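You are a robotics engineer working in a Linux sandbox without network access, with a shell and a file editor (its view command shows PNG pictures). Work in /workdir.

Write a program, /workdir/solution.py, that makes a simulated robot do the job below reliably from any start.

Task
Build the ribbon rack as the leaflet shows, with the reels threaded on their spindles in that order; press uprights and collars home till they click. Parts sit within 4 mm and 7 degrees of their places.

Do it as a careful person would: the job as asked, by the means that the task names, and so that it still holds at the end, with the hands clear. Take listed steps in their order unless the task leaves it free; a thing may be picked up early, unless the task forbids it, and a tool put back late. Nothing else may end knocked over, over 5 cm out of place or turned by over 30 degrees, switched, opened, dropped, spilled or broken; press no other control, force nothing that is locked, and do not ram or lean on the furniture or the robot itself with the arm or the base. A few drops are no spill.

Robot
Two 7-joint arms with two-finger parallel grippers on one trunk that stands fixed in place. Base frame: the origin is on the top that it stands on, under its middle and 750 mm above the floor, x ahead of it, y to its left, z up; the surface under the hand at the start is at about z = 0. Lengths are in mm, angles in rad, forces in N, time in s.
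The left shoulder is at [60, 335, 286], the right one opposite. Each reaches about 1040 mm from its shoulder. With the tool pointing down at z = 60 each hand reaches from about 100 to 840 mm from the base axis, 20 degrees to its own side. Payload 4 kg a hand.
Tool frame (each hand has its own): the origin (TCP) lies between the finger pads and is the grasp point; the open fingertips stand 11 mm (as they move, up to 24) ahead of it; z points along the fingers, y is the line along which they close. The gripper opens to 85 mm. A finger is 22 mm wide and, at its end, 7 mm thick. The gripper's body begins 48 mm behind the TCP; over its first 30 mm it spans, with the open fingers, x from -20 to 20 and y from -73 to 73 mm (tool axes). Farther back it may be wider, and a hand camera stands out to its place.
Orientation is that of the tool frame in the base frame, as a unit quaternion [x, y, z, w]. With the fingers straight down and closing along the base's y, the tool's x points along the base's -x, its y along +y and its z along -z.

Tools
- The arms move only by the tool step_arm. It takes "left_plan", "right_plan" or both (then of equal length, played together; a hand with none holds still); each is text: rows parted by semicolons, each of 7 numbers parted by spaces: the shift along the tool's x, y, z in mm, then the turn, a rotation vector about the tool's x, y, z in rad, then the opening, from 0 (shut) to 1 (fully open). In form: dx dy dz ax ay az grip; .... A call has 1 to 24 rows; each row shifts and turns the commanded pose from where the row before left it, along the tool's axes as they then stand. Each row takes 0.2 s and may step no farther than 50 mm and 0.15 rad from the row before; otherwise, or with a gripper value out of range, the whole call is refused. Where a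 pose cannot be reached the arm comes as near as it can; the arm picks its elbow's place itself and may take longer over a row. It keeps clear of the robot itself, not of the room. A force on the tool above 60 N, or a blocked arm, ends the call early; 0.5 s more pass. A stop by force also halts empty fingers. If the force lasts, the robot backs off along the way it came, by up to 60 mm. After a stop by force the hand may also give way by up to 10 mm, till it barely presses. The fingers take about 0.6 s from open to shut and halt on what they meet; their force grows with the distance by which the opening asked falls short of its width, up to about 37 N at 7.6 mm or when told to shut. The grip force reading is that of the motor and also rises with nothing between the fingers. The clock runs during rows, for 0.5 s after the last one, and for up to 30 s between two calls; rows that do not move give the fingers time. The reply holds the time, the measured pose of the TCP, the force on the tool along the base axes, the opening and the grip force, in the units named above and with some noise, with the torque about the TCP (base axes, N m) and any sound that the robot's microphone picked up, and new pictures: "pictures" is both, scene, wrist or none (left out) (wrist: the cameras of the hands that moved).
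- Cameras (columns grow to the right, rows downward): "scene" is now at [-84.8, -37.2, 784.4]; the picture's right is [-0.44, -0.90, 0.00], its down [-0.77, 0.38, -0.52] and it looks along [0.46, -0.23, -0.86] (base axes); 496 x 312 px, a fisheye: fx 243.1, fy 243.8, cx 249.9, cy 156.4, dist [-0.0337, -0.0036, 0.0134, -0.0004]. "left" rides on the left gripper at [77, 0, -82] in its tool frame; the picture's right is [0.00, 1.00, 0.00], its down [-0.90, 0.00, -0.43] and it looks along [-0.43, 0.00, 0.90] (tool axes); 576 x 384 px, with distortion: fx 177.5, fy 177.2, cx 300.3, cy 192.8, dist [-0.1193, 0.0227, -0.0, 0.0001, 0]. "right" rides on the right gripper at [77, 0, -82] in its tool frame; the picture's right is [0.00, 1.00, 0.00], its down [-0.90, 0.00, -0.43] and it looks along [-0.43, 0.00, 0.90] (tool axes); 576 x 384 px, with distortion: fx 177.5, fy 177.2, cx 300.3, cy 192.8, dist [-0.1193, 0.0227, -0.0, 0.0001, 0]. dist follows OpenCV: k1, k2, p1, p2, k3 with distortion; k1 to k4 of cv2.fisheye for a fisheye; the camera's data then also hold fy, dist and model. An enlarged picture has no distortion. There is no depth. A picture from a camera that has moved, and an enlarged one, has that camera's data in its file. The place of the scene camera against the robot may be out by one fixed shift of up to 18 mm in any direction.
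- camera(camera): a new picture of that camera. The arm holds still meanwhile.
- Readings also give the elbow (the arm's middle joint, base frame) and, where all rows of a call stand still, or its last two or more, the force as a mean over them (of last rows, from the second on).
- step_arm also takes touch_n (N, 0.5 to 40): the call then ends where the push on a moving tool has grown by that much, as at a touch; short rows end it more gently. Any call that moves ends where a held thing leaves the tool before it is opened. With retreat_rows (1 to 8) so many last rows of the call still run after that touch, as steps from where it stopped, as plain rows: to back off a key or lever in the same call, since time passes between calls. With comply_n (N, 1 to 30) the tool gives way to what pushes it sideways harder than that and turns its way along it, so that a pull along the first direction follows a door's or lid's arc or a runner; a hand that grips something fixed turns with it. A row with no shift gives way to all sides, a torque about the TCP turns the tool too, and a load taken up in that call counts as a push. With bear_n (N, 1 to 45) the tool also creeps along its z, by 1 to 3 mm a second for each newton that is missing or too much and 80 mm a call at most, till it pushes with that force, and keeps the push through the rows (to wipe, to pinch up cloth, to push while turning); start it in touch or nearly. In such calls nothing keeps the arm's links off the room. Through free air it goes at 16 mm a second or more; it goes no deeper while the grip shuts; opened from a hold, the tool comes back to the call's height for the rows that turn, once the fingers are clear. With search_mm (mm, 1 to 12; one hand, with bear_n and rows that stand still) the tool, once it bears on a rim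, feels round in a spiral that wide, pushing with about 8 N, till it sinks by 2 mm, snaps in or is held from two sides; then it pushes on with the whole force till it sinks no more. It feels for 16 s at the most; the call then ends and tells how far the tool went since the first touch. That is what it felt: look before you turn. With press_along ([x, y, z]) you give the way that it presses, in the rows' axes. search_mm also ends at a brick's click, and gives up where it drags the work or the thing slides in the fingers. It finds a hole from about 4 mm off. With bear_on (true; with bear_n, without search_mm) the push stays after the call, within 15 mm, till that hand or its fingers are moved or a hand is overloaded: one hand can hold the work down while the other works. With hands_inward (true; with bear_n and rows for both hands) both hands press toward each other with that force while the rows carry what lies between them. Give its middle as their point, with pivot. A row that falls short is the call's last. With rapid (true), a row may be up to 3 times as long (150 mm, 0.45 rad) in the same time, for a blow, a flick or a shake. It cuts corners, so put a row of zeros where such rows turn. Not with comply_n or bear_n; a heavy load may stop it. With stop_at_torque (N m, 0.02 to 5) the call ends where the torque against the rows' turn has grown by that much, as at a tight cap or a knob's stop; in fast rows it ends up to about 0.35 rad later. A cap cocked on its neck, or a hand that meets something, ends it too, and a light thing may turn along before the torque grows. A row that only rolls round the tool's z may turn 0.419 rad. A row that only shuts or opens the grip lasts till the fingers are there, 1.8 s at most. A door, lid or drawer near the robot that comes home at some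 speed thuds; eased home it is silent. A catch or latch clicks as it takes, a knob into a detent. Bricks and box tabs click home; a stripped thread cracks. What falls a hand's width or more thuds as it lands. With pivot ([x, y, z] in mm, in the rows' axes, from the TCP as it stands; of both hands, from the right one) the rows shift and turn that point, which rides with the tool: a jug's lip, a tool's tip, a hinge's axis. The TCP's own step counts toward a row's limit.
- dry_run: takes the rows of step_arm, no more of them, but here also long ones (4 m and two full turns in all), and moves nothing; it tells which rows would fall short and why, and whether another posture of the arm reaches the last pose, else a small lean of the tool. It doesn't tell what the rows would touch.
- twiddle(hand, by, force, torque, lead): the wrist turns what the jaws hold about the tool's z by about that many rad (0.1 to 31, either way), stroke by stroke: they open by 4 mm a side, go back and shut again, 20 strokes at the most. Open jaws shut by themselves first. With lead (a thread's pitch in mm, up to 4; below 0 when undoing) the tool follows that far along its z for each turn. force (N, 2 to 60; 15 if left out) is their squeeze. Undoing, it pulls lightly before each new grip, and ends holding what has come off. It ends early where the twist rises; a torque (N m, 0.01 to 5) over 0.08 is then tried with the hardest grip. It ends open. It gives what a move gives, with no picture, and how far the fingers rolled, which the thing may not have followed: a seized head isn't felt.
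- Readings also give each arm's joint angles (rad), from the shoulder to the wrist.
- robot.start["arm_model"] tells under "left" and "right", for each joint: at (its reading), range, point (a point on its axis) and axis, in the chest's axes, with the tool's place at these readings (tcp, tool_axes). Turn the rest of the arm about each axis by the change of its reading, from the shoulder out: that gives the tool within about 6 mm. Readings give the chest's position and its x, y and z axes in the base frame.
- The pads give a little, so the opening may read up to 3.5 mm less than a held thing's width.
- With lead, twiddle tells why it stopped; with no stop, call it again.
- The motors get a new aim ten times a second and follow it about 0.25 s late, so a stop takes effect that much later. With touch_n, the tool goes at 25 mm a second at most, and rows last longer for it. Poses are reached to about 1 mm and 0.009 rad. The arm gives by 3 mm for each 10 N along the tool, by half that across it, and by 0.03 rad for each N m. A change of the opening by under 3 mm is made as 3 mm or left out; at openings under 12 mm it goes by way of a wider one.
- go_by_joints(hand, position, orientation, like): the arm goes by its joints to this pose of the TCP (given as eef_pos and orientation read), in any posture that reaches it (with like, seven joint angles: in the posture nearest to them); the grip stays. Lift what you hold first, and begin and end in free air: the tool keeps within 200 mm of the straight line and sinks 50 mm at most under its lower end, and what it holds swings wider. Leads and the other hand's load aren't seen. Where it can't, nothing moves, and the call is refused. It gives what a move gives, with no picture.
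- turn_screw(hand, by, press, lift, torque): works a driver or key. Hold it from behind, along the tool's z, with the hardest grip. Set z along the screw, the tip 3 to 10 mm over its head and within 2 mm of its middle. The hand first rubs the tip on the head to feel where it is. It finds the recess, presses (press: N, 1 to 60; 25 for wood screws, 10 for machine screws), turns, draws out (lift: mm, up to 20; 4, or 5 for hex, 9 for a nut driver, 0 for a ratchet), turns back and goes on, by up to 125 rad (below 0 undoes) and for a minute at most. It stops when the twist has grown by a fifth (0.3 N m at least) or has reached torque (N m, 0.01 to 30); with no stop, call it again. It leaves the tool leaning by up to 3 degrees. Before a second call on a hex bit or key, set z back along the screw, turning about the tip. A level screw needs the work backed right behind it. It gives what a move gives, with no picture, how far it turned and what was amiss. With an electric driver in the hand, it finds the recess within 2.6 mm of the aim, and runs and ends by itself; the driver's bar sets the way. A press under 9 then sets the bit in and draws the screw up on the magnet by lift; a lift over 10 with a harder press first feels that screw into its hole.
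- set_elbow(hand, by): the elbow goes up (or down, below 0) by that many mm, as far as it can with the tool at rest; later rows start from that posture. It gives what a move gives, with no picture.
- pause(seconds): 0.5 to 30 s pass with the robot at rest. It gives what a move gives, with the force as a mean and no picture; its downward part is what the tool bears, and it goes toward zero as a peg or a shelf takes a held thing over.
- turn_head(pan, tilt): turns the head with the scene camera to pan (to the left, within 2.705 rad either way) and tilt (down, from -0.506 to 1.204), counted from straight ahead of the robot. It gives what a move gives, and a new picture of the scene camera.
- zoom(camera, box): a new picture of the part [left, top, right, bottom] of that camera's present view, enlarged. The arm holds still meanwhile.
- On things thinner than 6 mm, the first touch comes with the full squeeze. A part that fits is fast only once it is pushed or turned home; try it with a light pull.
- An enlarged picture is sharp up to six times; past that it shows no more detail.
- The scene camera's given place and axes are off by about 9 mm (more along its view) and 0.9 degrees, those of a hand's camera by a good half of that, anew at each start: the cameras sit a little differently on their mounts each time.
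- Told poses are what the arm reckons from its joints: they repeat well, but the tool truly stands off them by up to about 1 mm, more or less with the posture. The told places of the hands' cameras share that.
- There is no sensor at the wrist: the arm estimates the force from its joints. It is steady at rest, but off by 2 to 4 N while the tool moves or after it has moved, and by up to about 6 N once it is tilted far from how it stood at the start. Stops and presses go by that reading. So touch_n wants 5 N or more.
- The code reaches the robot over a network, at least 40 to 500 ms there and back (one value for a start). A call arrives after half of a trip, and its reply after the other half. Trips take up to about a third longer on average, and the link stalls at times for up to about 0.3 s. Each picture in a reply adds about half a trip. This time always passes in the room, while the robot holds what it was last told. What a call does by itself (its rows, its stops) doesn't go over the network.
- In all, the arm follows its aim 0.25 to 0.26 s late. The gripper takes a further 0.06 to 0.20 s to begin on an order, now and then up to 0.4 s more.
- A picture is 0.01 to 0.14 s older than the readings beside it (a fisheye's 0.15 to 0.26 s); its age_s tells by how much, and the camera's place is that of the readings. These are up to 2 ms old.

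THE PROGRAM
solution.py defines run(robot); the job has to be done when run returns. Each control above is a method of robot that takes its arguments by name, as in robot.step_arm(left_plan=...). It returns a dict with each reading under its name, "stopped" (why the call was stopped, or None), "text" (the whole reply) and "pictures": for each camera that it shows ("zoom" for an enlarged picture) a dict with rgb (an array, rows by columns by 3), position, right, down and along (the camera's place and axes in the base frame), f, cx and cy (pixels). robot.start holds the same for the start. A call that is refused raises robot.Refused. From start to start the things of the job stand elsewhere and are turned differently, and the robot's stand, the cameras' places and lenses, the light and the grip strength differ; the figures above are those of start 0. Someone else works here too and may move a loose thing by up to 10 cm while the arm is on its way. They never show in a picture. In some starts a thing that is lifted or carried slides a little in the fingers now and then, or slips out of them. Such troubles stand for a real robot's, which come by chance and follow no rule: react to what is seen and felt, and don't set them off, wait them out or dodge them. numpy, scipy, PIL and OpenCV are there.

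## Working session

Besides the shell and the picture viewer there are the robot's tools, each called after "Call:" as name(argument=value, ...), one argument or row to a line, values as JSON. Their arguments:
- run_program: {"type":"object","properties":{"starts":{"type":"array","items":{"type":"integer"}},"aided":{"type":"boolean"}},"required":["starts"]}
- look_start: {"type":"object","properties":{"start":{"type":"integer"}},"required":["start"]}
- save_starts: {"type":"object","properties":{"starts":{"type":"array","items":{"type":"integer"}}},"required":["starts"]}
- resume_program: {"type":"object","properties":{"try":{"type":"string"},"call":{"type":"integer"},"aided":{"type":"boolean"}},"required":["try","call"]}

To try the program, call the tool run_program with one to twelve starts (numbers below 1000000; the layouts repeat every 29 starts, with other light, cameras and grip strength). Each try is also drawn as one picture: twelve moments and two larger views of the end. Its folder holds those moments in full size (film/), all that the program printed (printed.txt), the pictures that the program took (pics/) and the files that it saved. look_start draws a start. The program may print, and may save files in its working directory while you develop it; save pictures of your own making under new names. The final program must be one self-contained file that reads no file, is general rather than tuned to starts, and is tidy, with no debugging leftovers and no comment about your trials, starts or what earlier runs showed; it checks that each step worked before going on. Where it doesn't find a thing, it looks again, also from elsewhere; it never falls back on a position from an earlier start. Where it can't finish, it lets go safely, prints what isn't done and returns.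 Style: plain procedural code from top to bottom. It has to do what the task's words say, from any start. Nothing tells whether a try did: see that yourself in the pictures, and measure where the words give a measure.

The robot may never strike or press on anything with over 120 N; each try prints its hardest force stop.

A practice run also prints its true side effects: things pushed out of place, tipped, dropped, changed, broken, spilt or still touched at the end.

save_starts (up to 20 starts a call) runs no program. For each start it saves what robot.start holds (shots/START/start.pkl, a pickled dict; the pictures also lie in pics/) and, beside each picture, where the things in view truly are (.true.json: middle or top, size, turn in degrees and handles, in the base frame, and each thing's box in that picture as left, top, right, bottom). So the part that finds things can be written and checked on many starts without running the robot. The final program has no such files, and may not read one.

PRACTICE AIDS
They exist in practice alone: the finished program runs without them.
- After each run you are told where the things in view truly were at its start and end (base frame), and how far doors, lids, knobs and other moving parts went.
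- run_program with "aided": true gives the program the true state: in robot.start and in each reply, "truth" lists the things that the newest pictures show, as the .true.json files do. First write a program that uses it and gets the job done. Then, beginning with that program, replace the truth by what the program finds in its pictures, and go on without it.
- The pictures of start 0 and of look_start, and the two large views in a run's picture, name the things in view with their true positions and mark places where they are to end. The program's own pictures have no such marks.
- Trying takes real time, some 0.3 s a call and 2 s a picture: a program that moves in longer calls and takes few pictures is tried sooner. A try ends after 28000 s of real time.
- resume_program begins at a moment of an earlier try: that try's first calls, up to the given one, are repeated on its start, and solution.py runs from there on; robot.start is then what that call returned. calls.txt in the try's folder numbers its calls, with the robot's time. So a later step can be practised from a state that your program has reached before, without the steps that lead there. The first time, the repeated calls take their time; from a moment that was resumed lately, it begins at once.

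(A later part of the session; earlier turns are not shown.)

```bash
cd /workdir; cat src/f_steps.py
```

```text
# ---------------------------------------------------------------- taking and putting

def place_on(on, seat, way, entered, aside=0, click=False):
    """A seat in another part, the way to it as moves off the seat, and from how far above it on a part counts as being in."""
    return {'on': on, 'seat': seat, 'way': way, 'entered': entered, 'aside': aside, 'click': click, 'clicks': STATE['clicks']}


def free_place(frame):
    return dict(place_on(PARTS['tray'], inverse(PARTS['tray']['pose']) @ frame, [pose(LIFT * Z)], LIFT), free=True)


def free_places(part):
    """Some places on the bench where the part can rest in a handy way: the roomiest and nearest first.

    An upright is stood on its back edge, from where it can be taken by its faces.
    """
    middle, width, places = middle_of(part['shape']), grip_width(part), []
    if part['kind'] == 'upright':
        lying, grip, width = spun(X, -90), pose((0, 18, 66)) @ spun(X, 30) @ downward(90), 12
    elif is_disc(part):
        lying, grip = pose(), round_grip(part, 0, 0, 0)
    else:
        tilt, pitch = (95, -55) if part['kind'] == 'spindle' else (90, -90)
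        lying, grip = spun(Y, tilt), round_grip(part, middle[2], pitch, 0)
    lying = lying @ pose(-middle)
    lying = shifted(lying, (MAT_TOP + 1 - placed(lying, part['shape']['skin'])[:, 2].min()) * Z)
    hole, load = (PARTS['tray']['pose'] @ stand_seats()[0])[:3, 3], (part['shape'], inverse(grip))
    for x, y, yaw in product(range(-390, 360, 25), range(-110, 101, 25), range(0, 360, 45)):
        frame = bench_axes() @ pose((x, y, 0)) @ spun(Z, yaw) @ lying
        cost = min(awkwardness(hand, backed(frame @ grip, 70)) for hand in HANDS)
        if cost < 4 and distance_to(dict(part, pose=frame), [hole], 60) > 55:
            room = clearance([shifted(frame @ grip, 8 * Z)], width + SPARE_OPENING, load, [part['name']], 30)
            if room > 10:
                corners = outline_of(dict(part, pose=frame))
                step = np.ptp(ground_under(corners + 8 * np.sign(corners - corners.mean(0))))
                detour = np.hypot(*(frame[:3, 3] - (centre_of(part) + hole) / 2)[:2])
                places.append((detour / 15 + cost + min(step, 8) - room, frame))
    return [free_place(frame) for _, frame in sorted(places, key=lambda place: place[0])[:60:3]]


def approach(part, place, hands):
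    """Brings an open hand close to the part, and measures where that lies. Returns the hand and its grip."""
    for _ in range(3):
        hand, grip = choose_grip(part, place, hands)
        planned = part['pose'] @ grip
        STATE['takes'] = [planned]
        park(other_hand(hand))
        set_opening(hand, opening_for(part, planned)[0])
        if not travel(hand, backed(planned, 70)):
            raise Trouble(f"there is no way to the {part['name']}")
        views = [snap_part(hand, part)]
        if part['on'] is PARTS['tray']:
            check_part(part['on'], views)
        if not check_part(part, views):
            raise Trouble(f"the {part['name']} is not where it was")
        distance, angle = gap(planned, part['pose'] @ grip)
        if distance < 4 and angle < 4:
            break
    return hand, grip


def pick_up(part, place, hands):
    """Takes the part so that it can go to its place. Returns the hand."""
    hand, grip = approach(part, place, hands)
    tool, opening = backed(part['pose'] @ grip, -1.5 if part.pop('missed', False) else 0), opening_now(hand)
    go_straight(hand, backed(tool, 35))
    left = feel_to(hand, tool)
    if left > 5:
        go_straight(hand, backed(tool, 70))
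        raise Trouble(f"something is in the way of the {part['name']}")
    if left > 1:
        tool = backed(tool, left + 0.5)
        go_straight(hand, tool)
    set_opening(hand, squeeze_for(part))
    if not grips(hand, part):
        part['missed'] = not is_disc(part)
        set_opening(hand, opening)
        go_straight(hand, backed(tool, 70))
        raise Trouble(f"the fingers missed the {part['name']}")
    HANDS[hand]['held'] = part
    seats = seats_at(part['pose'], part['on']) + ([] if 'free' in place else [(place['on'], place['seat'])])
    part.update(hand=hand, in_hand=inverse(tool) @ part['pose'], on=None, taken_from=(part['pose'], part['on']), seats=seats,
                shape=shape_of(part['kind']))
    go_straight(hand, shifted(tool, LIFT * Z), 6)
    return hand


def let_go(hand, on):
    part = HANDS[hand]['held']
    set_opening(hand, grip_width(part) + TIGHT_OPENING)
    HANDS[hand]['held'] = None
    release(part, on)


def carry_to(hand, place):
    """Carries the held part to the entry of its place. Returns the tool's pose with the part home, or None."""
    part, width = HANDS[hand]['held'], grip_width(HANDS[hand]['held'])
    ways = ways_to_put(hand, part, part['in_hand'], place)
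    for _, tool in sorted(ways, key=lambda way: way[0] + gap(HANDS[hand]['aim'], way[1])[1] / 90):
        if can_carry(hand, reading(hand, 'joint angles'), HANDS[hand]['aim'], tool, place, width, load_of(hand)):
            travel(hand, lookout_for(tool, place))
            return tool
    return None


def line_up(hand, place):
    """Carries the held part to its place and measures both. Returns the tool's pose with the part home."""
    part = HANDS[hand]['held']
    for _ in range(3):
        tool = carry_to(hand, place)
        if tool is None:
            raise Trouble(f"there is no way to carry the {part['name']}")
        seat = inverse(place['on']['pose']) @ tool @ part['in_hand']
        if not check_held(hand):
            raise Trouble(f"the {part['name']} lies badly in the fingers")
        if not check_part(place['on'], [snap_part(hand, place['on'])]):
            raise Trouble(f"the {place['on']['name']} is not where it was")
        measured = place['on']['pose'] @ seat @ inverse(part['in_hand'])
        if gap(measured, tool)[0] < 6 and gap(measured, tool)[1] < 4:
            break
    return measured


def short_of(hand, tool):
    return reading(hand, 'eef_pos')[2] - tool[2, 3]


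def tap_about(hand, tool, entered, offsets):
    """Lowers the held part at these offsets from the pose, one after another, till it slides in. Returns whether it does."""
    for offset in offsets:
        goal, height = shifted(tool, offset), short_of(hand, tool) + 4
        rise(hand, tool[2, 3] + height - HANDS[hand]['aim'][2, 3])
        go_exactly(hand, shifted(goal, height * Z))
        if feel_to(hand, goal, 9) < entered:
            return True
    return False


def tap_round(hand, tool, entered):
    """Gets the held part off a rim that would go along with it if it rubbed. Returns whether it is in."""
    ways = [placed(spun(Z, angle), unit(tool[:3, 0] * (1, 1, 0))) for angle in (180, 0, 120, -120, 60, -60)]
    return tap_about(hand, tool, entered, [far * way for far in (1.2, 2.4) for way in ways])


def tap_along_sight(hand, tool, entered):
    """Gets the foot of the held spindle from the top of the stand into the hole. Returns whether it is in.

    A picture tells well in which direction the foot lies, and the top that it touches tells how far away.
    """
    state, part = HANDS[hand], HANDS[hand]['held']
    seat = tool @ part['in_hand']
    if not check_held(hand):
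        return False
    sight = part['pose'][:3, 3] - (tool_pose(hand) @ state['mount'] @ state['correction'])[:3, 3]
    touching = shifted(part['pose'], sight * (seat[2, 3] + FLANGE_LOW - part['pose'][2, 3]) / sight[2])
    offsets = [far * unit(sight * (1, 1, 0)) for far in (0, 1.6, -1.6, 3.2, -3.2)]
    return tap_about(hand, seat @ inverse(touching) @ tool_pose(hand), entered, offsets)


def circle_for_hole(hand, tool, entered):
    """Feels round in spirals for as long as the held part sinks. Returns whether it is in."""
    state, before = HANDS[hand], np.inf
    while entered < short_of(hand, tool) < before - 2:
        before = short_of(hand, tool)
        play(hand, [state['aim']] * 3, bear_n=9, search_mm=4, press_along=(-state['aim'][2, :3]).tolist())
        state['aim'] = shifted(tool_pose(hand), -max(0, reading(hand, 'wrist_force')[2]) / 2 * Z)
        feel_to(hand, shifted(state['aim'], -short_of(hand, tool) * Z), 9)
    return short_of(hand, tool) <= entered


def tip_into(hand, tool, place):
    """Dips the back end of a tenon into its slot, draws it to the slot's end, and levels it. Returns whether it is in."""
    for offset in (0, 1.2, -1.2, 0, 2.4, -2.4):
        above, dipped, drawn, level, home = stops_in(shifted(tool, offset * place['on']['pose'][:3, 0]), place)
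        go_exactly(hand, above)
        if feel_to(hand, dipped) < 3:
            play(hand, between(HANDS[hand]['aim'], drawn, 1.5) + between(drawn, level, 2))
            if feel_to(hand, home, 11) < place['entered']:
                return True
            break
    rise(hand, 22 - short_of(hand, tool))
    return False


def lower_into(hand, tool, place):
    """Lowers the held part into its place, and feels for the hole if it meets the rim. Returns whether it is in."""
    state, part, path, entered = HANDS[hand], HANDS[hand]['held'], way_in(tool, place), place['entered']
    go_exactly(hand, path[0])
    play(hand, path[1:], touch_n=6)
    if short_of(hand, tool) > entered:
        play(hand, [frame for frame in path if frame[2, 3] < state['aim'][2, 3]] or path[-1:], touch_n=11)
    if is_disc(part) or part['kind'] in OPEN_ROLLS:
        feel_for_hole = tap_round
    else:
        feel_for_hole = tap_along_sight if part['kind'] == 'spindle' else circle_for_hole
    if short_of(hand, tool) <= entered or feel_for_hole(hand, tool, entered):
        return True
    rise(hand, 3)
    play(hand, [frame for frame in path[::-1] if short_of(hand, frame) < -2] or [state['aim']])
    return False


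def press(hand, most):
    """Pushes down harder and harder, till it clicks or up to this force."""
    start, clicks = tool_pose(hand), STATE['clicks']
    aim = HANDS[hand]['aim']
    for _ in range(14):
        aim = shifted(aim, -np.clip((most + 2 - reading(hand, 'wrist_force')[2]) / 2, 1, 4) * Z)
        if play(hand, between(HANDS[hand]['aim'], aim, 2.5) + [aim]) or STATE['clicks'] > clicks:
            break
        if reading(hand, 'wrist_force')[2] > most or reading(hand, 'eef_pos')[2] < start[2, 3] - 10:
            break
    go_straight(hand, shifted(HANDS[hand]['aim'], (reading(hand, 'eef_pos')[2] - HANDS[hand]['aim'][2, 3]) * Z), 6)


def press_from_above(hand, part, place):
    """Presses a part home with the fingertips on top of it, unless it stands too high to be in its place."""
    if part['kind'] == 'upright':
        opening, spot = 0, pose((0, LOWER_NOTCH[0] - 1, 58))
    else:
        opening, spot = 12, pose((0, 0, 5))
    tool = pointed(pose(placed(part['pose'] @ spot, (0, 0, fingertip(opening))), HANDS[hand]['aim'][:3, :3]), -Z)
    rise(hand, 55 if part['kind'] == 'upright' else 30)
    set_opening(hand, opening)
    if travel(hand, shifted(tool, 25 * Z)):
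        if feel_to(hand, shifted(tool, -3 * Z)) < place['entered'] + 4:
            press(hand, 52)
        go_straight(hand, shifted(tool, 30 * Z))


def carry(part, place, hands):
    """Takes the part to its place and lets go of it there. Returns the hand."""
    hand = pick_up(part, place, hands)
    insert = tip_into if part['kind'] == 'upright' else lower_into
    if not any(insert(hand, line_up(hand, place), place) for _ in range(3)):
        raise Trouble(f"the {part['name']} does not go in")
    if part['kind'] == 'upright' and STATE['clicks'] == place['clicks']:
        press(hand, 22)
    let_go(hand, place['on'])
    part['pose'] = place['on']['pose'] @ place['seat']
    play(hand, way_out(HANDS[hand]['aim'], place))
    if place['on']['kind'] in ('base', 'rack'):
        check_part(place['on'], [snap_part(hand, place['on'])])
    if not place['click'] and not (check_part(part, [snap_part(hand, part)]) and sits_in(part, place)):
        lose(part)
        raise Trouble(f"the {part['name']} does not sit right")
    return hand


def put(part, place, hands):
    """Gets the part into its place, and makes sure by the click or by a look that it sits there."""
    if not (part['on'] is place['on'] if place['click'] else sits_in(part, place)):
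        hands = [carry(part, place, hands)] * 2
    part['on'] = place['on']
    for hand in hands:
        if place['click'] and STATE['clicks'] == place['clicks']:
            park(other_hand(hand))
            press_from_above(hand, part, place)
    if place['click'] and STATE['clicks'] == place['clicks']:
        part['on'] = None
        raise Trouble(f"the {part['name']} did not click")
    return part


def sits_at(part, seat):
    askew = min(angle_between((part['pose'] @ spin)[:3, 2], seat[:3, 2]) for spin in spins_of(part, 360))
    return gap(part['pose'], seat)[0] < 5 and askew < (6 if seat[2, 2] > 0.5 else 4)


def sits_in(part, place):
    return sits_at(part, place['on']['pose'] @ place['seat'])


def set_down(hand):
    """Lowers the held part till it rests, lets go of it, and draws the hand away."""
    part = HANDS[hand]['held']
    skin = placed(part['pose'], part['shape']['skin'])
    goal = shifted(HANDS[hand]['aim'], -max(0, (skin[:, 2] - ground_under(skin)).min() + 2) * Z)
    if feel_to(hand, goal) > 5:
        feel_to(hand, goal, 10)
    let_go(hand, None)
    part['pose'] = settled(part, Z)
    play(hand, between(HANDS[hand]['aim'], backed(HANDS[hand]['aim'], 70)))


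def lay_down(hand, places):
    """Sets the held part down on the first of these places that it can get to, or else right below."""
    for place in places:
        if carry_to(hand, place) is not None:
            check_held(hand)
            carry_to(hand, place)
            break
    set_down(hand)


@contextmanager
def as_if_at(part, frame):
    """For planning: the part has this pose for the while."""
    real, part['pose'] = part['pose'], frame
    try:
        yield
    finally:
        part['pose'] = real


def cost_to_take(part):
    return min([cost + way[0] for cost, grip in grips_of(part) for hand in HANDS for way in ways_to_take(hand, part, grip)],
               default=np.inf)


def lay_aside(part, goal=None):
    """Lays the part on a free place of the bench; with a goal, on one from where it can get there."""
    places = free_places(part) if cost_to_take(part) < np.inf else []
    hands = sorted(HANDS, key=lambda hand: np.linalg.norm(centre_of(part) - STATE['shoulders'][hand]))
    for place in places:
        with suppress(NoWay):
            if goal is not None:
                choose_grip(part, place, hands)
                with as_if_at(part, place['on']['pose'] @ place['seat']):
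                    choose_grip(part, goal, hands)
            return lay_down(pick_up(part, place, hands), [place, *places])
    raise NoWay(f"there is no way to lay the {part['name']} aside")


def slides(part):
    """Moves that roll or slide a lying part to where it can be taken, or else to more room: the best first."""
    skin, found = placed(part['pose'], part['shape']['skin']), []
    across = np.degrees(np.arctan2(part['pose'][1, 2], part['pose'][0, 2])) + 90
    for bearing in range(0, 360, 180 if can_roll(part) else 45):
        for length in (14, 28, 42, 56):
            move = placed(spun(Z, across + bearing), length * X)
            raised = skin + move + (MAT_TOP + 1 - min(MAT_TOP - 2, skin[:, 2].min())) * Z
            room = np.min([distances_to(other, raised, 30) for other in PARTS.values() if other is not part], 0)
            if room.min() < 0 or not on_bench(raised):
                break
            with as_if_at(part, shifted(part['pose'], move)):
                part['pose'] = settled(part, Z)
                found.append((min(cost_to_take(part), 300 - 10 * room.mean()) + length, move))
    return [move for _, move in sorted(found, key=lambda each: each[0])]


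def touches(part, stroke):
    """Hands and tool poses with the shut fingertips on top of the part that have room for this stroke: the best first."""
    skin, found = placed(part['pose'], part['shape']['skin']), []
    for along in (0, 25, -25, 50, -50) if part['kind'] == 'bar' else (0,):
        top = skin.mean(0) + along * part['pose'][:3, 2]
        top[2] = skin[np.argsort(np.hypot(*(skin - top)[:, :2].T))[:20], 2].max()
        for hand, yaw, pitch in product(HANDS, range(0, 360, 90 if can_roll(part) else 30), (0, 20, -20)):
            tool = pose(top) @ downward(np.degrees(np.arctan2(stroke[1], stroke[0])) + yaw, pitch)
            tool = backed(tool, fingertip(0)) @ pose((11 * np.sign(tool[2, 0]) * (pitch != 0), 0, 0))
            cost = awkwardness(hand, tool) + abs(along) / 10 + abs(pitch) / 4 + 4 * abs(np.sin(np.radians(yaw)))
            if cost < np.inf and clearance([tool, *between(tool, shifted(tool, stroke))], 0, None, [part['name']]) > 2:
                found.append((cost, hand, tool))
    return [way[1:] for way in sorted(found, key=lambda way: way[0])]


def drag(part):
    """Draws a part that is hemmed in a little aside, with the shut fingertips on top of it."""
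    gearing = 1.5 if part['kind'] == 'bar' else 1.9 if can_roll(part) else 1.0      # what rolls goes less far than the hand
    for move in slides(part) if part['on'] is None else ():
        for hand, tool in touches(part, gearing * move)[:6]:
            park(other_hand(hand))
            set_opening(hand, 0)
            if travel(hand, backed(tool, LIFT)):
                state = HANDS[hand]
                if 1 < feel_to(hand, backed(tool, -8)) < 18:
                    play(hand, between(state['aim'], shifted(state['aim'], gearing * move), 2.5), bear_n=8,
                         press_along=(-tool[2, :3]).tolist())
                    state['aim'], part['pose'] = tool_pose(hand), shifted(part['pose'], move)
                return rise(hand, 2 * LIFT)
    raise Trouble(f"the {part['name']} cannot be taken")


def make_way(part, goal):
    """Lays the part where it is easier to take; if it is hemmed in, a neighbour goes instead, or it is dragged."""
    skin = placed(part['pose'], part['shape']['skin'])
    loose = [other for other in PARTS.values()
             if other is not part and other['on'] is None and is_small(other) and distance_to(other, skin, 40) < 30]
    for each in [part] + sorted(loose, key=lambda other: distance_to(other, skin, 40)):
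        with suppress(NoWay):
            return lay_aside(each, goal if each is part else None)
    return drag(part)


def put_back(hand):
    """Gets rid of the held part: an upright goes back into its slot, anything else is laid down."""
    part = HANDS[hand]['held']
    frame, on = part['taken_from']
    place = dict(free_place(frame), entered=6)
    if part['kind'] == 'upright' and on is not None and carry_to(hand, place) is not None:
        check_held(hand)
        is_in = lower_into(hand, frame @ inverse(part['in_hand']), place)
        set_down(hand)
        part['on'] = on if is_in else None
    else:
        lay_down(hand, ([place] if on is None else []) + free_places(part))


def free_hands():
    """Sets down what the hands hold, and takes them up out of the work."""
    for hand, state in HANDS.items():
        for _ in range(2):
            try:
                if state['held'] is not None:
                    put_back(hand)
                rise(hand, 200 - state['aim'][2, 3])
                break
            except Trouble as trouble:
                print(f'While clearing the hands: {trouble}.')


def attempt(step, *details):
    """Does the step, and takes stock anew whenever that goes wrong. Returns what the step returns."""
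    for _ in range(9):
        try:
            return step(*details)
        except Trouble as trouble:
            print(f'Looking again: {trouble}.')
            STATE['failed'] += STATE['takes']
            free_hands()
            take_stock()
    return step(*details)


def fill(place, names, hands):
    """Puts one of these like parts in the place, making way for that if need be. Returns the part."""
    known = [PARTS[name] for name in names if name in PARTS]
    if not known:
        raise Trouble(f'the {names[0]} is not to be seen') if names[0] in LOST else CameApart(f'the {names[0]} came apart')
    seat = place['on']['pose'] @ place['seat']
    known = [part for part in known if part['on'] is place['on'] and gap(part['pose'], seat)[0] < 20] or known
    for _ in range(3):
        for part in known:
            with suppress(NoWay):
                return put(part, place, hands)
        make_way(known[0], place)
        for hand in HANDS:
            park(hand)
    return put(known[0], place, hands)
```

```bash
cd /workdir; cat src/e_handle.py src/g_main.py
```

```text
# ---------------------------------------------------------------- choosing grips

def round_grip(part, height, pitch, beyond):
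    """Fingers across a round part at this height, pitched off its axis, with the tips so far beyond that axis."""
    return pose((0, 0, height)) @ downward(0, pitch) @ pose((0, 0, beyond - fingertip(grip_width(part))))


def edge_grip(face, pitch, y, side):
    """Fingers on the tenon and the horns of an upright with this face up; the pads' lowest corners are at this y."""
    cos, sin = np.cos(np.radians(pitch)), np.sin(np.radians(pitch))
    along, up = np.array([-face * cos, sin, 0]), np.array([face * sin, cos, 0])
    return pose((-5.3 * face, y, 23) + 11 * up - fingertip(70) * along, np.c_[side * up, np.cross(along, side * up), along])


def upright_grips(part):
    if is_flat(part):
        return [(abs(pitch - 25) / 5, edge_grip(np.sign(part['pose'][2, 0]), pitch, y, side))
                for pitch, y in ((15, -20), (30, -17.5), (45, -11.6)) for side in (1, -1)]
    spots = {(18, 66): 0, (55, 70): 8, (-28, 25): 10, (20, 15): 12, (58, 20): 12}
    return [(spots[spot] + abs(pitch) / 5 + cost, pose((0, *spot)) @ spun(X, pitch) @ downward(yaw))
            for spot in spots for pitch in range(-75, 166, 15) for cost, yaw in ((0, 90), (6, -90))]


def grips_of(part):
    """Ways to hold the part: cost, and the tool's pose in the part's axes."""
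    kind = part['kind']
    if kind == 'upright':
        return upright_grips(part)
    if is_disc(part) and abs(part['pose'][2, 2]) < 0.7:
        return [(pitch / 10, round_grip(part, 0, pitch, 3)) for pitch in (35, 45, 55)]
    if is_disc(part):
        best, depth = 0 if kind == 'collar' else 27, part['shape']['high'][2] - 1.5
        return [(abs(pitch - best) / 2 + less ** 2,
                 round_grip(part, 0, pitch, (depth - less - 11 * np.sin(lean)) / np.cos(lean)))
                for pitch, lean in ((0, 0), (14, 0.244), (27, 0.471)) for less in (0, 1.5, 3)
                if depth - less - 11 * np.sin(lean) > -1]
    if kind == 'bar':
        heights, pitches, depths = {0: 0, -22: 3, 22: 3, -40: 6, 40: 6}, {60: 1, 90: 0, 120: 1}, {6: 0, 4: 2, 2.5: 5}
    elif kind in ROLLS:     # best by the last reel alone, so that the fingers put no strain on the collar
        heights, depths = {116.5: 0, 72: 18, 58: 21, 90: 22}, {18: 0, 14: 4, 10: 9, 7: 22, 4: 35}
        pitches = {72: 1, 80: 0, 86: 0, 60: 3, 48: 8, 110: 6, 130: 12, -70: 8, -82: 8, -110: 6, -130: 12}
    else:
        heights, depths = {50: 0, 75: 1, 105: 4} if kind == 'spindle' else {138: 0}, {8: 0, 5: 2, 2: 6}
        pitches = {-55: 0, -63: 1, -72: 3, -85: 14, 55: 25, 90: 20, 105: 20, 125: 20}
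    return [(heights[height] + pitches[pitch] + depths[depth], round_grip(part, height, pitch, depth))
            for height, pitch, depth in product(heights, pitches, depths)]


def spins_of(part, step):
    """The turns that leave the part as it is."""
    flips = (0, 180) if is_disc(part) or part['kind'] == 'bar' else (0,)
    angles = (0,) if part['kind'] == 'upright' else range(0, 360, step)
    return [spun(Z, angle) @ spun(X, flip) for flip in flips for angle in angles]


def awkwardness(hand, tool):
    """A cost for stretching far and for leaning the tool; infinite where the pose is out of the question."""
    wrist, lean = placed(tool, (0, 0, -309)), angle_between(tool[:3, 2], -Z)
    stretch = np.linalg.norm(wrist - STATE['shoulders'][hand])
    return np.inf if stretch > 726 or lean > 90 or wrist[2] < 108 else (max(0, stretch - 660) / 20) ** 2 + lean / 20


def tightness(room):
    return np.inf if room < 1 else max(0, 7 - room) ** 2


def backed(tool, by):
    return tool @ pose((0, 0, -by))


def varied(ways):
    """The ways, cheapest first, without those that differ little from a cheaper one."""
    chosen = []
    for cost, tool in sorted(ways, key=lambda way: way[0]):
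        if all(gap(tool, other)[1] > 20 for _, other in chosen):
            chosen.append((cost, tool))
    return chosen


def opening_for(part, tool):
    """How far the fingers open to come to this pose on the part, less where it is tight; and the room that leaves."""
    path, ways = [backed(tool, by) for by in (0, 12, 35, 70)], []
    for spare in (SPARE_OPENING, TIGHT_OPENING):
        ways.append((grip_width(part) + spare, clearance(path, grip_width(part) + spare, None, (), 5)))
        if ways[-1][1] > 2:
            break
    return max(ways, key=lambda way: way[1])


def ways_to_take(hand, part, grip):
    """Tool poses with this grip on the part, each with its cost; those that have gone wrong before cost more."""
    ways = []
    for spin in spins_of(part, 15 if abs(part['pose'][2, 2]) > 0.7 else 5):
        tool = part['pose'] @ spin @ grip
        cost = awkwardness(hand, tool) + gap(HANDS[hand]['aim'], tool)[1] / 90
        if cost < np.inf:
            room = clearance([tool, shifted(tool, 20 * Z)], grip_width(part), None, [part['name']], 7)
            cost += tightness(room if room < 1 else min(room, 1.4 * opening_for(part, tool)[1]))
        if cost < np.inf:
            ways.append((cost + 10 * sum(max(gap(tool, failed)) < 25 for failed in STATE['failed']), tool))
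    return varied(ways)


def stops_in(tool, place):
    """The corners of the tool's path from the entry above a place to this pose, at which the part sits in it."""
    on = place['on']['pose']
    return [on @ move @ inverse(on) @ tool for move in place['way']] + [tool]


def way_in(tool, place, step=3.0):
    stops = stops_in(tool, place)
    return stops[:1] + [frame for a, b in zip(stops, stops[1:]) for frame in between(a, b, step)]


def way_out(tool, place):
    return between(tool, backed(tool, 60) if place['seat'][2, 2] < 0.5 else stops_in(tool, place)[0], 11)


def ways_to_put(hand, part, in_hand, place):
    """Tool poses that put the part in its place, with any spin about its axis, each with its cost."""
    ways, width = [], grip_width(part)
    for spin in spins_of(part, 15 if place['seat'][2, 2] > 0.5 else 5):
        tool = place['on']['pose'] @ place['seat'] @ spin @ inverse(in_hand)
        cost = awkwardness(hand, tool) + awkwardness(hand, stops_in(tool, place)[0]) / 4
        if cost < np.inf:
            room = clearance([tool] + way_out(tool, place)[::2], width + TIGHT_OPENING, None, [part['name']], 7)
            cost += tightness(room if room < 1 else clearance(way_in(tool, place, 12), width, None, [part['name']], room))
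        if cost < np.inf:
            ways.append((cost, tool))
    return sorted(ways, key=lambda way: way[0])


def lookout_for(tool, place):
    """Beside the entry, so that the held part does not hide its place from the camera."""
    return shifted(stops_in(tool, place)[0], -place['aside'] * unit(tool[:3, 0] * (1, 1, 0)))


def can_carry(hand, joints, start, tool, place, opening, load):
    found = route(hand, joints, start, lookout_for(tool, place), opening, load)
    return found is not None and follow(hand, found[1], way_in(tool, place, 30)) is not None


def choose_grip(part, place, hands):
    """The hand and its pose on the part that get the part to its place with the most room and ease."""
    width, arrivals = grip_width(part), {}
    queue = [(8 * rank + cost + 3, hand, grip, None, None)
             for rank, hand in enumerate(hands) for cost, grip in grips_of(part)]
    for _ in range(700):
        if not queue:
            break
        queue.sort(key=lambda option: -option[0])
        cost, hand, grip, take, put = queue.pop()
        if take is None:
            takes = ways_to_take(hand, part, grip)[:8]
            puts = varied(ways_to_put(hand, part, inverse(grip), place)) if takes else []
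            queue += [(cost - 3 + a + b + gap(take, put)[1] / 90, hand, grip, take, put)
                      for a, take in takes for b, put in puts]
            continue
        lifted, key = shifted(take, LIFT * Z), (hand, take.tobytes())
        if key not in arrivals:
            ahead, opening = backed(take, 70), opening_for(part, take)[0]
            found = route(hand, reading(hand, 'joint angles'), HANDS[hand]['aim'], ahead, opening, None)
            arrivals[key] = found and follow(hand, found[1], between(ahead, take) + between(take, lifted))
        if arrivals[key] is not None:
            part['hand'] = hand
            fits = can_carry(hand, arrivals[key], lifted, put, place, width, (part['shape'], inverse(grip)))
            del part['hand']
            if fits:
                return hand, inverse(part['pose']) @ take
    raise NoWay(f"there is no way to get the {part['name']} to its place")
# ---------------------------------------------------------------- the job

def begin(robot):
    start = robot.start
    arms = {hand: {key: np.array(value) for key, value in model.items()} for hand, model in start['arm_model'].items()}
    STATE.update(robot=robot, reply=start, arms=arms, chest=np.array(start['chest position']),
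                 clicks=0, popped=False, rounds=0, takes=[], failed=[], spindles={})
    STATE['shoulders'] = {hand: STATE['chest'] + model['point'][1] for hand, model in arms.items()}
    for hand in ('left', 'right'):
        lens = start['pictures'][hand]
        HANDS[hand] = {'aim': tool_pose(hand), 'axes': tool_pose(hand)[:3, :3], 'grip': 1.0, 'held': None, 'lens': lens,
                       'correction': np.eye(4), 'mount': inverse(tool_pose(hand)) @ camera_of(lens)}


def get_bearings():
    """Finds the large things, and learns from the base how the cameras sit on the hands."""
    for hand in HANDS:
        rise(hand, HIGH - HANDS[hand]['aim'][2, 3])
        park(hand)
    views = find_bench()
    tray = PARTS['tray']
    for i in (0, 1):
        add_part(f'upright {i + 1}', 'upright', tray['pose'] @ pose((*HOLDER_SLOTS[i], HOLDER_TOP)), tray)
        add_part(f'spindle {i + 1}', 'spindle', tray['pose'] @ stand_seats()[i], tray)
    add_part('bar', 'bar', tray['pose'] @ pose(CRADLE) @ spun(Y, 90), tray)
    for name in (*UPPER_REELS, *LOWER_REELS, 'collar 1', 'collar 2'):
        lose(new_part(name, name.split()[0], pose()))
    for hand in ('left', 'right'):
        park(other_hand(hand))
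        calibrate(hand)
    for name in ('tray', 'mat', 'leaflet'):
        if name in PARTS:
            move_part(PARTS[name], refit(PARTS[name], views, 16)[0])


def join(name, members):
    """From now on these parts count as one, which lies as the first of them does."""
    for member in members:
        del PARTS[member['name']]
    add_part(name, name, members[0]['pose'], members[0]['on'])['members'] = members


def remaining(kind):
    return [part for part in (*PARTS.values(), *LOST.values()) if part['kind'] == kind]


def set_uprights():
    base, heel = PARTS['base'], pose((0, SLOT_Y + 50, BASE_TOP - 12))
    way = [pose((0, y, z)) @ heel @ spun(X, -tilt) @ inverse(heel)
           for y, z, tilt in ((-3.5, 22, 6), (-3.5, 6, 6), (1.5, 6, 6), (1, 6, 0))]
    members = [base]
    for seat in upright_seats()[::-1]:
        names = [part['name'] for part in remaining('upright') if part['on'] is not base]
        members.append(attempt(fill, place_on(base, seat, way, 5, click=True), names, ('right', 'left')))
    join('rack', members)


def stand_spindle(name):
    """Stands a spindle for this roll in the stand's inner hole, with room all round it, and returns it."""
    tray = PARTS['tray']
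    place = place_on(tray, stand_seats()[0], [pose(26 * Z)], 6)
    foot = placed(tray['pose'] @ place['seat'], (0, 0, 30))
    spindle = STATE['spindles'].get(name) or min(
        remaining('spindle'), key=lambda part: distance_to(part, [foot], 500) + 1e3 * (part['name'] in LOST))
    STATE['spindles'][name] = fill(place, [spindle['name']], ('right', 'left'))
    for part in list(PARTS.values()):
        skin = placed(part['pose'], part['shape']['skin'])
        if part is not spindle and is_small(part) and distance_to(spindle, skin[skin[:, 2] > STAND_TOP + 8], 70) < 65:
            lay_aside(part)
    unpack(spindle)
    return spindle


def make_roll(name):
    """Threads the reels on a spindle and locks them with a collar."""
    spindle = attempt(stand_spindle, name)
    members = [spindle]
    for colour in ROLLS[name]:
        depth = SPINDLE_TIP - reel_seat(colour)[2, 3] + reel_width(colour) / 2
        place = place_on(spindle, shifted(reel_seat(colour), 2 * Z), [pose((depth + 7) * Z)], 4, aside=55)
        members.append(attempt(fill, place, [colour], ('left', 'right')))
        members[-1]['pose'] = spindle['pose'] @ reel_seat(colour)
    place = place_on(spindle, pose((0, 0, SHOULDER + 5)), [pose(34 * Z)], 15, aside=40, click=True)
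    members.append(attempt(fill, place, [collar['name'] for collar in remaining('collar')], ('right', 'left')))
    join(name, members)
    STATE['popped'] = False


def mount_roll(name):
    """Makes the roll and lays it in the rack; once more, should it come apart on the way."""
    for _ in range(3):
        make_roll(name)
        with suppress(CameApart):
            return lay_in_rack(name)
    raise Trouble(f'the {name} keeps coming apart')


def lay_in_rack(name):
    notch, middle, way = {'upper roll': (UPPER_NOTCH, 74.6, [(0, 0, 40)]),
                          'lower roll': (LOWER_NOTCH, 74.6, [(0, -14, 55), (0, 0, 6)]),
                          'bar': (BAR_NOTCH, 0, [(0, -10, 40), (0, 0, 6)])}[name]
    place = place_on(PARTS['rack'], notch_seat(notch, middle), [pose(stop) for stop in way], 4)
    attempt(fill, place, [name], ('right', 'left'))


def check_rack():
    """Looks the rack over, and lays back in whatever has come out of its notches."""
    take_stock()
    for name in (*ROLLS, 'bar'):
        lay_in_rack(name)


def run(robot):
    begin(robot)
    steps = [('finding the parts', get_bearings), ('taking stock', take_stock), ('setting the uprights', set_uprights)]
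    steps += [(f'threading and laying in the {name}', mount_roll, name) for name in ROLLS]
    steps += [('laying in the bar', lay_in_rack, 'bar'), ('the last look', check_rack)]
    try:
        while steps:
            steps[0][1](*steps[0][2:])
            del steps[0]
        print('The rack is built.')
    except Exception as trouble:    # whatever stops the job, the hands still have to let go safely
        print(f"Stopped, because {trouble}. Not done: {', '.join(step[0] for step in steps)}.")
    try:
        free_hands()
        for hand in HANDS:
            park(hand)
    except Exception as trouble:
        print(f'The hands are not parked: {trouble}.')
```

```bash
cd /workdir; cat src/b_motion.py src/d_look.py
```

```text
# ---------------------------------------------------------------- the arms

def reading(hand, what):
    return np.array(STATE['reply'][f'{hand}_{what}'], float)


def tool_pose(hand):
    return pose(reading(hand, 'eef_pos'), Rotation.from_quat(reading(hand, 'orientation')).as_matrix())


def other_hand(hand):
    return 'left' if hand == 'right' else 'right'


def arm_at(hand, joints):
    """Tool pose, Jacobian and the joints' places for these joint angles."""
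    model = STATE['arms'][hand]
    axes, shift, points, lines = np.eye(3), STATE['chest'], np.empty((7, 3)), np.empty((7, 3))
    for i, angle in enumerate(joints - model['at']):
        points[i], lines[i] = axes @ model['point'][i] + shift, axes @ model['axis'][i]
        axes = axes @ turn(model['axis'][i] * angle)
        shift = points[i] - axes @ model['point'][i]
    tool = pose(axes @ model['tcp'] + shift, axes @ model['tool_axes'].T)
    return tool, np.vstack([np.cross(lines, tool[:3, 3] - points).T, 300 * lines.T]), points


def follow(hand, joints, path):
    """The joint angles at the end of the path, taking least steps as the arm does; None where it would fall short."""
    low, high = STATE['arms'][hand]['range'].T
    spare = np.array([0.1, 0.1, 0.1, 0.2, 0.1, 0.05, 0.08])
    low, high = np.minimum(low + spare, joints - 0.01), np.maximum(high - spare, joints + 0.01)
    for goal in path:
        for _ in range(8):
            tool, jacobian, points = arm_at(hand, joints)
            error = np.r_[goal[:3, 3] - tool[:3, 3], 300 * cv2.Rodrigues(goal[:3, :3] @ tool[:3, :3].T)[0].ravel()]
            if np.linalg.norm(error) < 3:
                break
            step = jacobian.T @ np.linalg.solve(jacobian @ jacobian.T + 4 * np.eye(6), error)
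            joints = joints + step * min(1, 0.2 / np.abs(step).max())
        else:
            return None
        if (joints < low).any() or (joints > high).any() or not links_clear(hand, points):
            return None
    return joints


def links_clear(hand, points):
    """Whether upper arm, forearm and wrist keep off the table, the tall things, the trunk and the other shoulder."""
    t = np.linspace(0, 1, 8)[:, None]
    links = np.vstack([points[a] + t * (points[b] - points[a]) for a, b in ((2, 3), (3, 5), (5, 6))])
    posts = np.array([(-40, 0), STATE['shoulders'][other_hand(hand)][:2]])
    if links[:, 2].min() < 110 or np.linalg.norm(links[:, None, :2] - posts, axis=2).min() < 170:
        return False
    low = links[links[:, 2] < 340]
    return not len(low) or all(distance_to(part, low, 70) > 58 for part in PARTS.values()
                               if part['shape']['high'][2] > 100 and 'hand' not in part)


def between(start, goal, step=20.0, degrees=6.0, round_turns=0):
    """Poses from start (left out) to goal on a straight line; round_turns adds whole turns about the tool's z."""
    swung = pointed(start, goal[:3, 2])
    swing = turn_of(swung[:3, :3] @ start[:3, :3].T)
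    roll = np.radians(yaw_of(inverse(swung) @ goal)) + 2 * np.pi * round_turns
    way = goal[:3, 3] - start[:3, 3]
    count = int(max(np.linalg.norm(way) / step, np.degrees(np.hypot(roll, np.linalg.norm(swing))) / degrees)) + 1
    return [pose(start[:3, 3] + way * t, turn(swing * t) @ start[:3, :3] @ turn(roll * t * Z))
            for t in np.arange(1, count + 1) / count]


def clearance(path, opening, load=None, ignore=(), enough=25.0):
    """Least distance of the hand, and of a load (shape, pose in the tool), to the table and the parts on a path.

    Fingertips have to come close to what they pick from, so room above table, mats and base counts fourfold.
    """
    skin = hand_shape(round(opening))['skin']
    if load is not None:
        skin = np.vstack([skin, placed(load[1], load[0]['skin'])])
    path = np.array(path)
    points = (skin @ path[:, :3, :3].transpose(0, 2, 1) + path[:, None, :3, 3]).reshape(-1, 3)
    least = min(enough, 4 * points[:, 2].min())
    for part in PARTS.values():
        if least > 0 and part['name'] not in ignore and 'hand' not in part:
            corners = outline_of(part)
            low, high = corners.min(0) - least, corners.max(0) + least
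            close = points[points[:, 2] < high[2]]
            close = close[((close[:, :2] > low[:2]) & (close[:, :2] < high[:2])).all(1)]
            least = min(least, distance_to(part, close, least) * (4 if part['kind'] in ('mat', 'tray', 'base') else 1))
    return least


def load_of(hand):
    part = HANDS[hand]['held']
    return None if part is None else (part['shape'], part['in_hand'])


def grips(hand, part):
    width = reading(hand, 'gripper_width')
    return abs(width + 1.5 - grip_width(part)) < 4.5 and width > squeeze_for(part) + 1.5


def take_reply(reply):
    STATE['reply'] = reply
    for hand, state in HANDS.items():
        if state['held'] is not None:
            state['held']['pose'] = tool_pose(hand) @ state['held']['in_hand']
    heard = ' '.join(line for line in reply['text'].splitlines() if line.startswith('heard'))
    STATE['clicks'] += 'snap' in heard or 'click' in heard
    STATE['popped'] |= ' pop' in heard
    return reply['stopped']


def play(hand, path, **options):
    """Runs the poses as rows. Returns why it was stopped, or None."""
    state = HANDS[hand]
    size = -(-len(path) // -(-len(path) // 24))
    for first in range(0, len(path), size):
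        start, rows = state['aim'], []
        for frame in path[first:first + size]:
            step = move_between(state['aim'], frame).reshape(2, 3) @ state['axes']
            rows.append(' '.join(f'{v:.5f}' for v in (*step.ravel(), state['grip'])))
            state['aim'], state['axes'] = frame, state['axes'] @ turn(step[1])
        stopped = take_reply(STATE['robot'].step_arm(**{f'{hand}_plan': ';'.join(rows)}, **options))
        if stopped and 'touch_n' in options:
            way = unit(state['aim'][:3, 3] - start[:3, 3])
            state['aim'] = shifted(state['aim'], way * (way @ (reading(hand, 'eef_pos') - state['aim'][:3, 3])))
        elif stopped or 'out of reach' in STATE['reply']['text']:
            state['aim'], state['axes'], stopped = tool_pose(hand), tool_pose(hand)[:3, :3], stopped or 'out of reach'
        part = state['held']
        if part is not None and 85 * state['grip'] < grip_width(part) and not grips(hand, part):
            state['held'] = None
            lose(part)
            raise Trouble(f"the {part['name']} slipped out")
        if stopped and 'held thing left' in stopped:
            reached = np.argmin([sum(gap(state['aim'], frame)) for frame in path])
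            return play(hand, between(state['aim'], path[reached]) + path[reached + 1:], **options)
        if stopped:
            return stopped
    return None


def wait(hand, rows=1):
    play(hand, [HANDS[hand]['aim']] * rows)


def set_opening(hand, opening):
    HANDS[hand]['grip'] = min(1.0, opening / 85)
    wait(hand, 3)
    return float(reading(hand, 'gripper_width'))


def go_straight(hand, goal, step=20.0):
    stopped = play(hand, between(HANDS[hand]['aim'], goal, step))
    if stopped:
        raise Trouble(f'the {hand} hand was stopped: {stopped}')


def rise(hand, by):
    """Goes straight up, as far as it can."""
    if by > 1:
        play(hand, between(HANDS[hand]['aim'], shifted(HANDS[hand]['aim'], by * Z)))


def go_exactly(hand, goal):
    """Goes straight to the goal, and makes up for what the arm falls short by."""
    go_straight(hand, goal)
    if gap(tool_pose(hand), goal)[0] > 0.7:
        HANDS[hand]['aim'] = tool_pose(hand)
        go_straight(hand, goal)


def feel_to(hand, goal, force=6.0):
    """Goes straight to the goal, or till the tool touches. Returns how much of the way is left."""
    way = unit(goal[:3, 3] - HANDS[hand]['aim'][:3, 3])
    step = np.clip(gap(HANDS[hand]['aim'], goal)[0] / 23, 3, 10)
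    play(hand, between(HANDS[hand]['aim'], goal, step), touch_n=force)
    return way @ (goal[:3, 3] - reading(hand, 'eef_pos'))


def route(hand, joints, start, goal, opening, load):
    """A low free path up, across and down from start to goal, and the joint angles there; or None.

    A long load gets room to slide down in the fingers on the way.
    """
    at_ends, sag = clearance([start, goal], opening, load), 20 * (load is not None and load[0]['high'][2] > 50)
    lowest = max(start[2, 3], goal[2, 3])
    for round_turns in (0, 1, -1):
        if len(between(start, goal, 1e3, 10, round_turns)) > 38:
            continue
        for height in [None, *np.arange(lowest, max(lowest, 380) + 1, 25)]:
            first, second = (end if height is None else shifted(end, (height - end[2, 3]) * Z) for end in (start, goal))
            across = between(first, second, 28, 7.5, round_turns)
            needed, sunk = (min(16, at_ends - 0.5), across) if len(across) < 4 else (16, shifted(np.array(across), -sag * Z))
            if all(clearance(sunk[i::4], opening, load) > needed for i in range(min(4, len(across)))):
                path = [*between(start, first), *across, *between(second, goal)]
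                path = [frame for before, frame in zip([start] + path, path) if max(gap(before, frame)) > 1e-3] or [goal]
                arrival = follow(hand, joints, path)
                if arrival is not None and clearance(path, opening, load) > min(5, at_ends - 1):
                    return path, arrival
                if arrival is None and (height is not None and height > lowest + 60):
                    break
    return None


def opening_now(hand):
    state = HANDS[hand]
    return float(reading(hand, 'gripper_width')) if state['held'] is not None else 85 * state['grip']


def travel(hand, goal):
    """Goes to the goal through free air. Returns False, without moving, where there is no way."""
    state = HANDS[hand]
    found = route(hand, reading(hand, 'joint angles'), state['aim'], goal, opening_now(hand), load_of(hand))
    if found is None:
        return False
    stopped = play(hand, found[0])
    if stopped:
        raise Trouble(f'the {hand} hand was stopped: {stopped}')
    if gap(tool_pose(hand), goal)[0] > 1.2 or gap(tool_pose(hand), goal)[1] > 0.5:
        state['aim'] = tool_pose(hand)
        go_straight(hand, goal)
    return True


def park(hand):
    """Takes the hand aside, and gives the arm its usual posture again: elbow up and a little out."""
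    state, side = HANDS[hand], 1 if hand == 'left' else -1
    goal = shifted(downward(side * 90), (440, side * 560, HIGH))
    if gap(state['aim'], goal)[0] < 5 or state['held'] is not None:
        return
    if not travel(hand, goal) and not travel(hand, pointed(pose(goal[:3, 3], state['aim'][:3, :3]), -Z)):
        rise(hand, HIGH - state['aim'][2, 3])
    stopped = take_reply(STATE['robot'].go_by_joints(
        hand=hand, position=goal[:3, 3].tolist(), orientation=Rotation.from_matrix(goal[:3, :3]).as_quat().tolist(),
        like=[-1.15, 0.5, -0.85, 1.4, 0.38, 1.48, 1.75]))
    state['aim'] = tool_pose(hand) if stopped else goal
    state['axes'] = state['aim'][:3, :3]
    if stopped:
        raise Trouble(f'the {hand} arm was stopped: {stopped}')
# ---------------------------------------------------------------- looking

def lookout(point, distance, yaw, slant):
    """The tool's pose at which the camera sees the point at this distance, slant degrees towards the fingers."""
    frame, slant = downward(yaw), np.radians(slant)
    return shifted(frame, point - placed(frame, (77 - distance * np.sin(slant), 0, distance * np.cos(slant) - 82)))


def snap_part(hand, part, margin=14.0):
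    """An enlarged picture of as much of the part as the hand's camera can see from where it stands."""
    state, tool = HANDS[hand], tool_pose(hand)
    wide = dict(view_of(hand, state['lens'], tool, reading(hand, 'gripper_width')), told=tool @ state['mount'])
    edges = edges_in(wide, part, part['pose'])
    return snap(hand, placed(part['pose'], edges[:, :3]) if len(edges) > 20 else outline_of(part), margin)


def calibrate(hand):
    """Looks at the base from all round to learn how the camera truly sits on the hand."""
    base, side = PARTS['base'], 1 if hand == 'left' else -1
    middle, views = placed(base['pose'], (0, 0, BASE_TOP)), []
    for yaw, distance, slant in ((0, 330, 8), (0, 215, 8), (90, 235, 8), (180, 215, 8), (180, 330, 8), (250, 280, 8),
                                 (135, 290, 0), (45, 290, 0), (90, 350, 0), (215, 350, 0)):
        goal = lookout(middle, distance, side * yaw, slant)
        if clearance([goal], 85) > 18 and travel(hand, goal):
            views.append(snap(hand, outline_of(base), 14))
            if len(views) >= 6 and fit_camera(hand, base, views):
                return
    if not fit_camera(hand, base, views):
        raise Trouble(f'the {hand} camera does not see the base well')


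def heights_of(part, frame):
    """How high each point of the part's skin lies above the large things; a step close beside it does not count."""
    skin = placed(frame, part['shape']['skin'])
    return skin[:, 2] - np.min([ground_under(skin + (x, y, 0)) for x, y in ((2, 0), (-2, 0), (0, 2), (0, -2))], 0)


def resting(part, frame, ray):
    """The pose at which the part would rest on the large things, found by tilting it and sliding it along the ray."""
    for _ in range(3):
        skin = placed(frame, part['shape']['skin'])
        middle = skin.mean(0)
        ways = np.array([unit(frame[:3, 2] * (1, 1, 0))] if part['kind'] != 'upright' and abs(frame[2, 2]) < 0.7 else [X, Y])
        lifts = np.c_[np.ones(len(skin)), (skin - middle) @ ways.T]
        bounds = [(None, None)] + [(-0.1, 0.1)] * len(ways)
        move = linprog(np.eye(len(bounds))[0], -lifts, heights_of(part, frame), bounds=bounds).x
        frame = pose(middle + move[0] * ray, turn(np.cross(move[1:] @ ways, Z))) @ pose(-middle) @ frame
    return frame


def proof_for(part):
    """The share of the part's edges that has to show. Loose reels stray, and the bar hardly shows against its seat."""
    return GOOD_FIT - 0.12 * (part['kind'] in OPEN_ROLLS or (part['kind'] == 'bar' and part['on'] is not None))


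def refit(part, views, reach=8.0):
    """Fits a resting part anew, close to where it is thought to be. Returns its pose and the share borne out."""
    kind, frame = part['kind'], part['pose']
    if not is_small(part):
        firm = freedom((20, 20, 0.5), (0.15, 0.15, 10))
        guesses = near(frame, reach, 2 + reach / 60, np.arange(-reach / 4, reach / 4 + 1, 2))
    elif kind == 'upright' and part['on'] is not None:
        firm, guesses = freedom((10, 10, 1), (0.01, 0.01, 5)), near(frame, reach, yaws=(-2, 0, 2))
    elif part['on'] is PARTS['tray'] and kind != 'bar':
        firm, leans = freedom((0.7, 0.7, 0.01), 2), np.linspace(-0.05, 0.05, 11)
        guesses = [pointed(frame, (x, y, 1)) for x in leans for y in leans]
    else:
        may_have_rolled = part['on'] is None and kind in ('spindle', 'bar')
        reach, most = (14, 6) if may_have_rolled else (reach, 2)
        firm, guesses = freedom((10, 10, 3), (4, 4, 5)), near(frame, reach, 2, range(-most, most + 1, 2), (-4, 0, 4))
    frame, share = best_fit(part, views, firm, [frame] + best_guesses(part, views, guesses))
    if part['shape']['rods'] and kind != 'collar' and abs(frame[2, 2]) < 0.7:
        frame, share = best_fit(part, views, firm, [frame @ pose((0, 0, z)) for z in (0, -9, -6, -3, 3, 6, 9)], 2.0)
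    if is_small(part) and part['on'] is None and share < 0.8:
        leaning = fit_fallen(part, views, [part['pose'], frame])
        frame, share = leaning if leaning[1] > share + 0.12 else (frame, share)
    if is_disc(part) or abs(frame[2, 2]) < 0.7:
        ray = np.mean([line_of_sight(view, part) for view in views], 0)
        rest = resting(part, frame, ray) if part['on'] is None else part['pose']
        rest, rest_share = fit(part, views, freedom((10, 10, 0.2), (0.15, 0.15, 5)), 3.0, rest)
        still_seated = part['on'] is not None and rest_share > proof_for(part) + 0.04
        if still_seated or (rest_share > share - 0.1 and rest[2, 3] > frame[2, 3] - 12):
            return rest, rest_share
        if part['on'] is None:
            frame = shifted(frame, max(0, -heights_of(part, frame).min()) * ray)
    return frame, share


def check_part(part, views):
    """Whether the views show the part about where it is thought to be; if so, its pose is put right.

    A part that is hard to see from here, but is found in its place time and again, needs less and less proof.
    """
    frame, share = refit(part, views)
    if share < proof_for(part) - 0.1 * part['doubts']:
        part['doubts'] = min(3, part['doubts'] + 1)
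        return False
    move_part(part, frame)
    part['doubts'] = 0
    return True


def fit_held(part, view, slide):
    """Fits a held part that has slid by about so much along its axis, and may have swung or cocked in the fingers."""
    tool, guess = view['tool'], part['pose'] @ pose((0, 0, slide))
    pad = tool @ pose((0, 0, fingertip(grip_width(part)) - 10))
    across = unit(np.cross(Y, part['in_hand'][:3, 2]))
    square = {'upright': 0.01, 'spindle': 0.6, 'bar': 0.6}.get(part['kind'], 4)
    cocks = [spun(across, angle) for angle in (range(-9, 10, 3) if square > 1 else [0])]
    slips = np.array([pad @ pose((x, 0, z)) @ spun(Y, angle) for x in range(-10, 11, 2) for z in range(-6, 17, 2)
                      for angle in range(-24, 25, 3)])[:, None] @ np.array(cocks) @ inverse(pad) @ guess
    firm = freedom((4, 0.7, 4), (square, 5, square), tool[:3, :3], pad[:3, 3] - guess[:3, 3])
    guesses = [guess] + best_guesses(dict(part, pose=guess), [view], slips, 1.0, 5, 3)
    usual, fits = len(edges_in(view, part, part['pose'])), [fit(part, [view], firm, 2.0, each) for each in guesses]
    fits = [(frame, share * min(1, len(edges_in(view, part, frame)) / (0.9 * usual + 1)) ** 0.4) for frame, share in fits]
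    return max(fits, key=lambda found: found[1])


def check_held(hand):
    """Measures how the part lies in the fingers. Returns whether that worked."""
    part = HANDS[hand]['held']
    frame, share = fit_held(part, snap_part(hand, part, 10), 0)
    if share < 0.8 and part['shape']['rods'] and not is_disc(part):
        view = snap_part(hand, part, 40)
        slid = max((fit_held(part, view, slide) for slide in range(-64, 65, 16)), key=lambda found: found[1])
        frame, share = slid if slid[1] > share + 0.05 else (frame, share)
    if share < (0.76 if part['kind'] in ROLLS else GOOD_FIT - 0.1):
        return False
    part['pose'], part['in_hand'] = frame, inverse(tool_pose(hand)) @ frame
    return True
```

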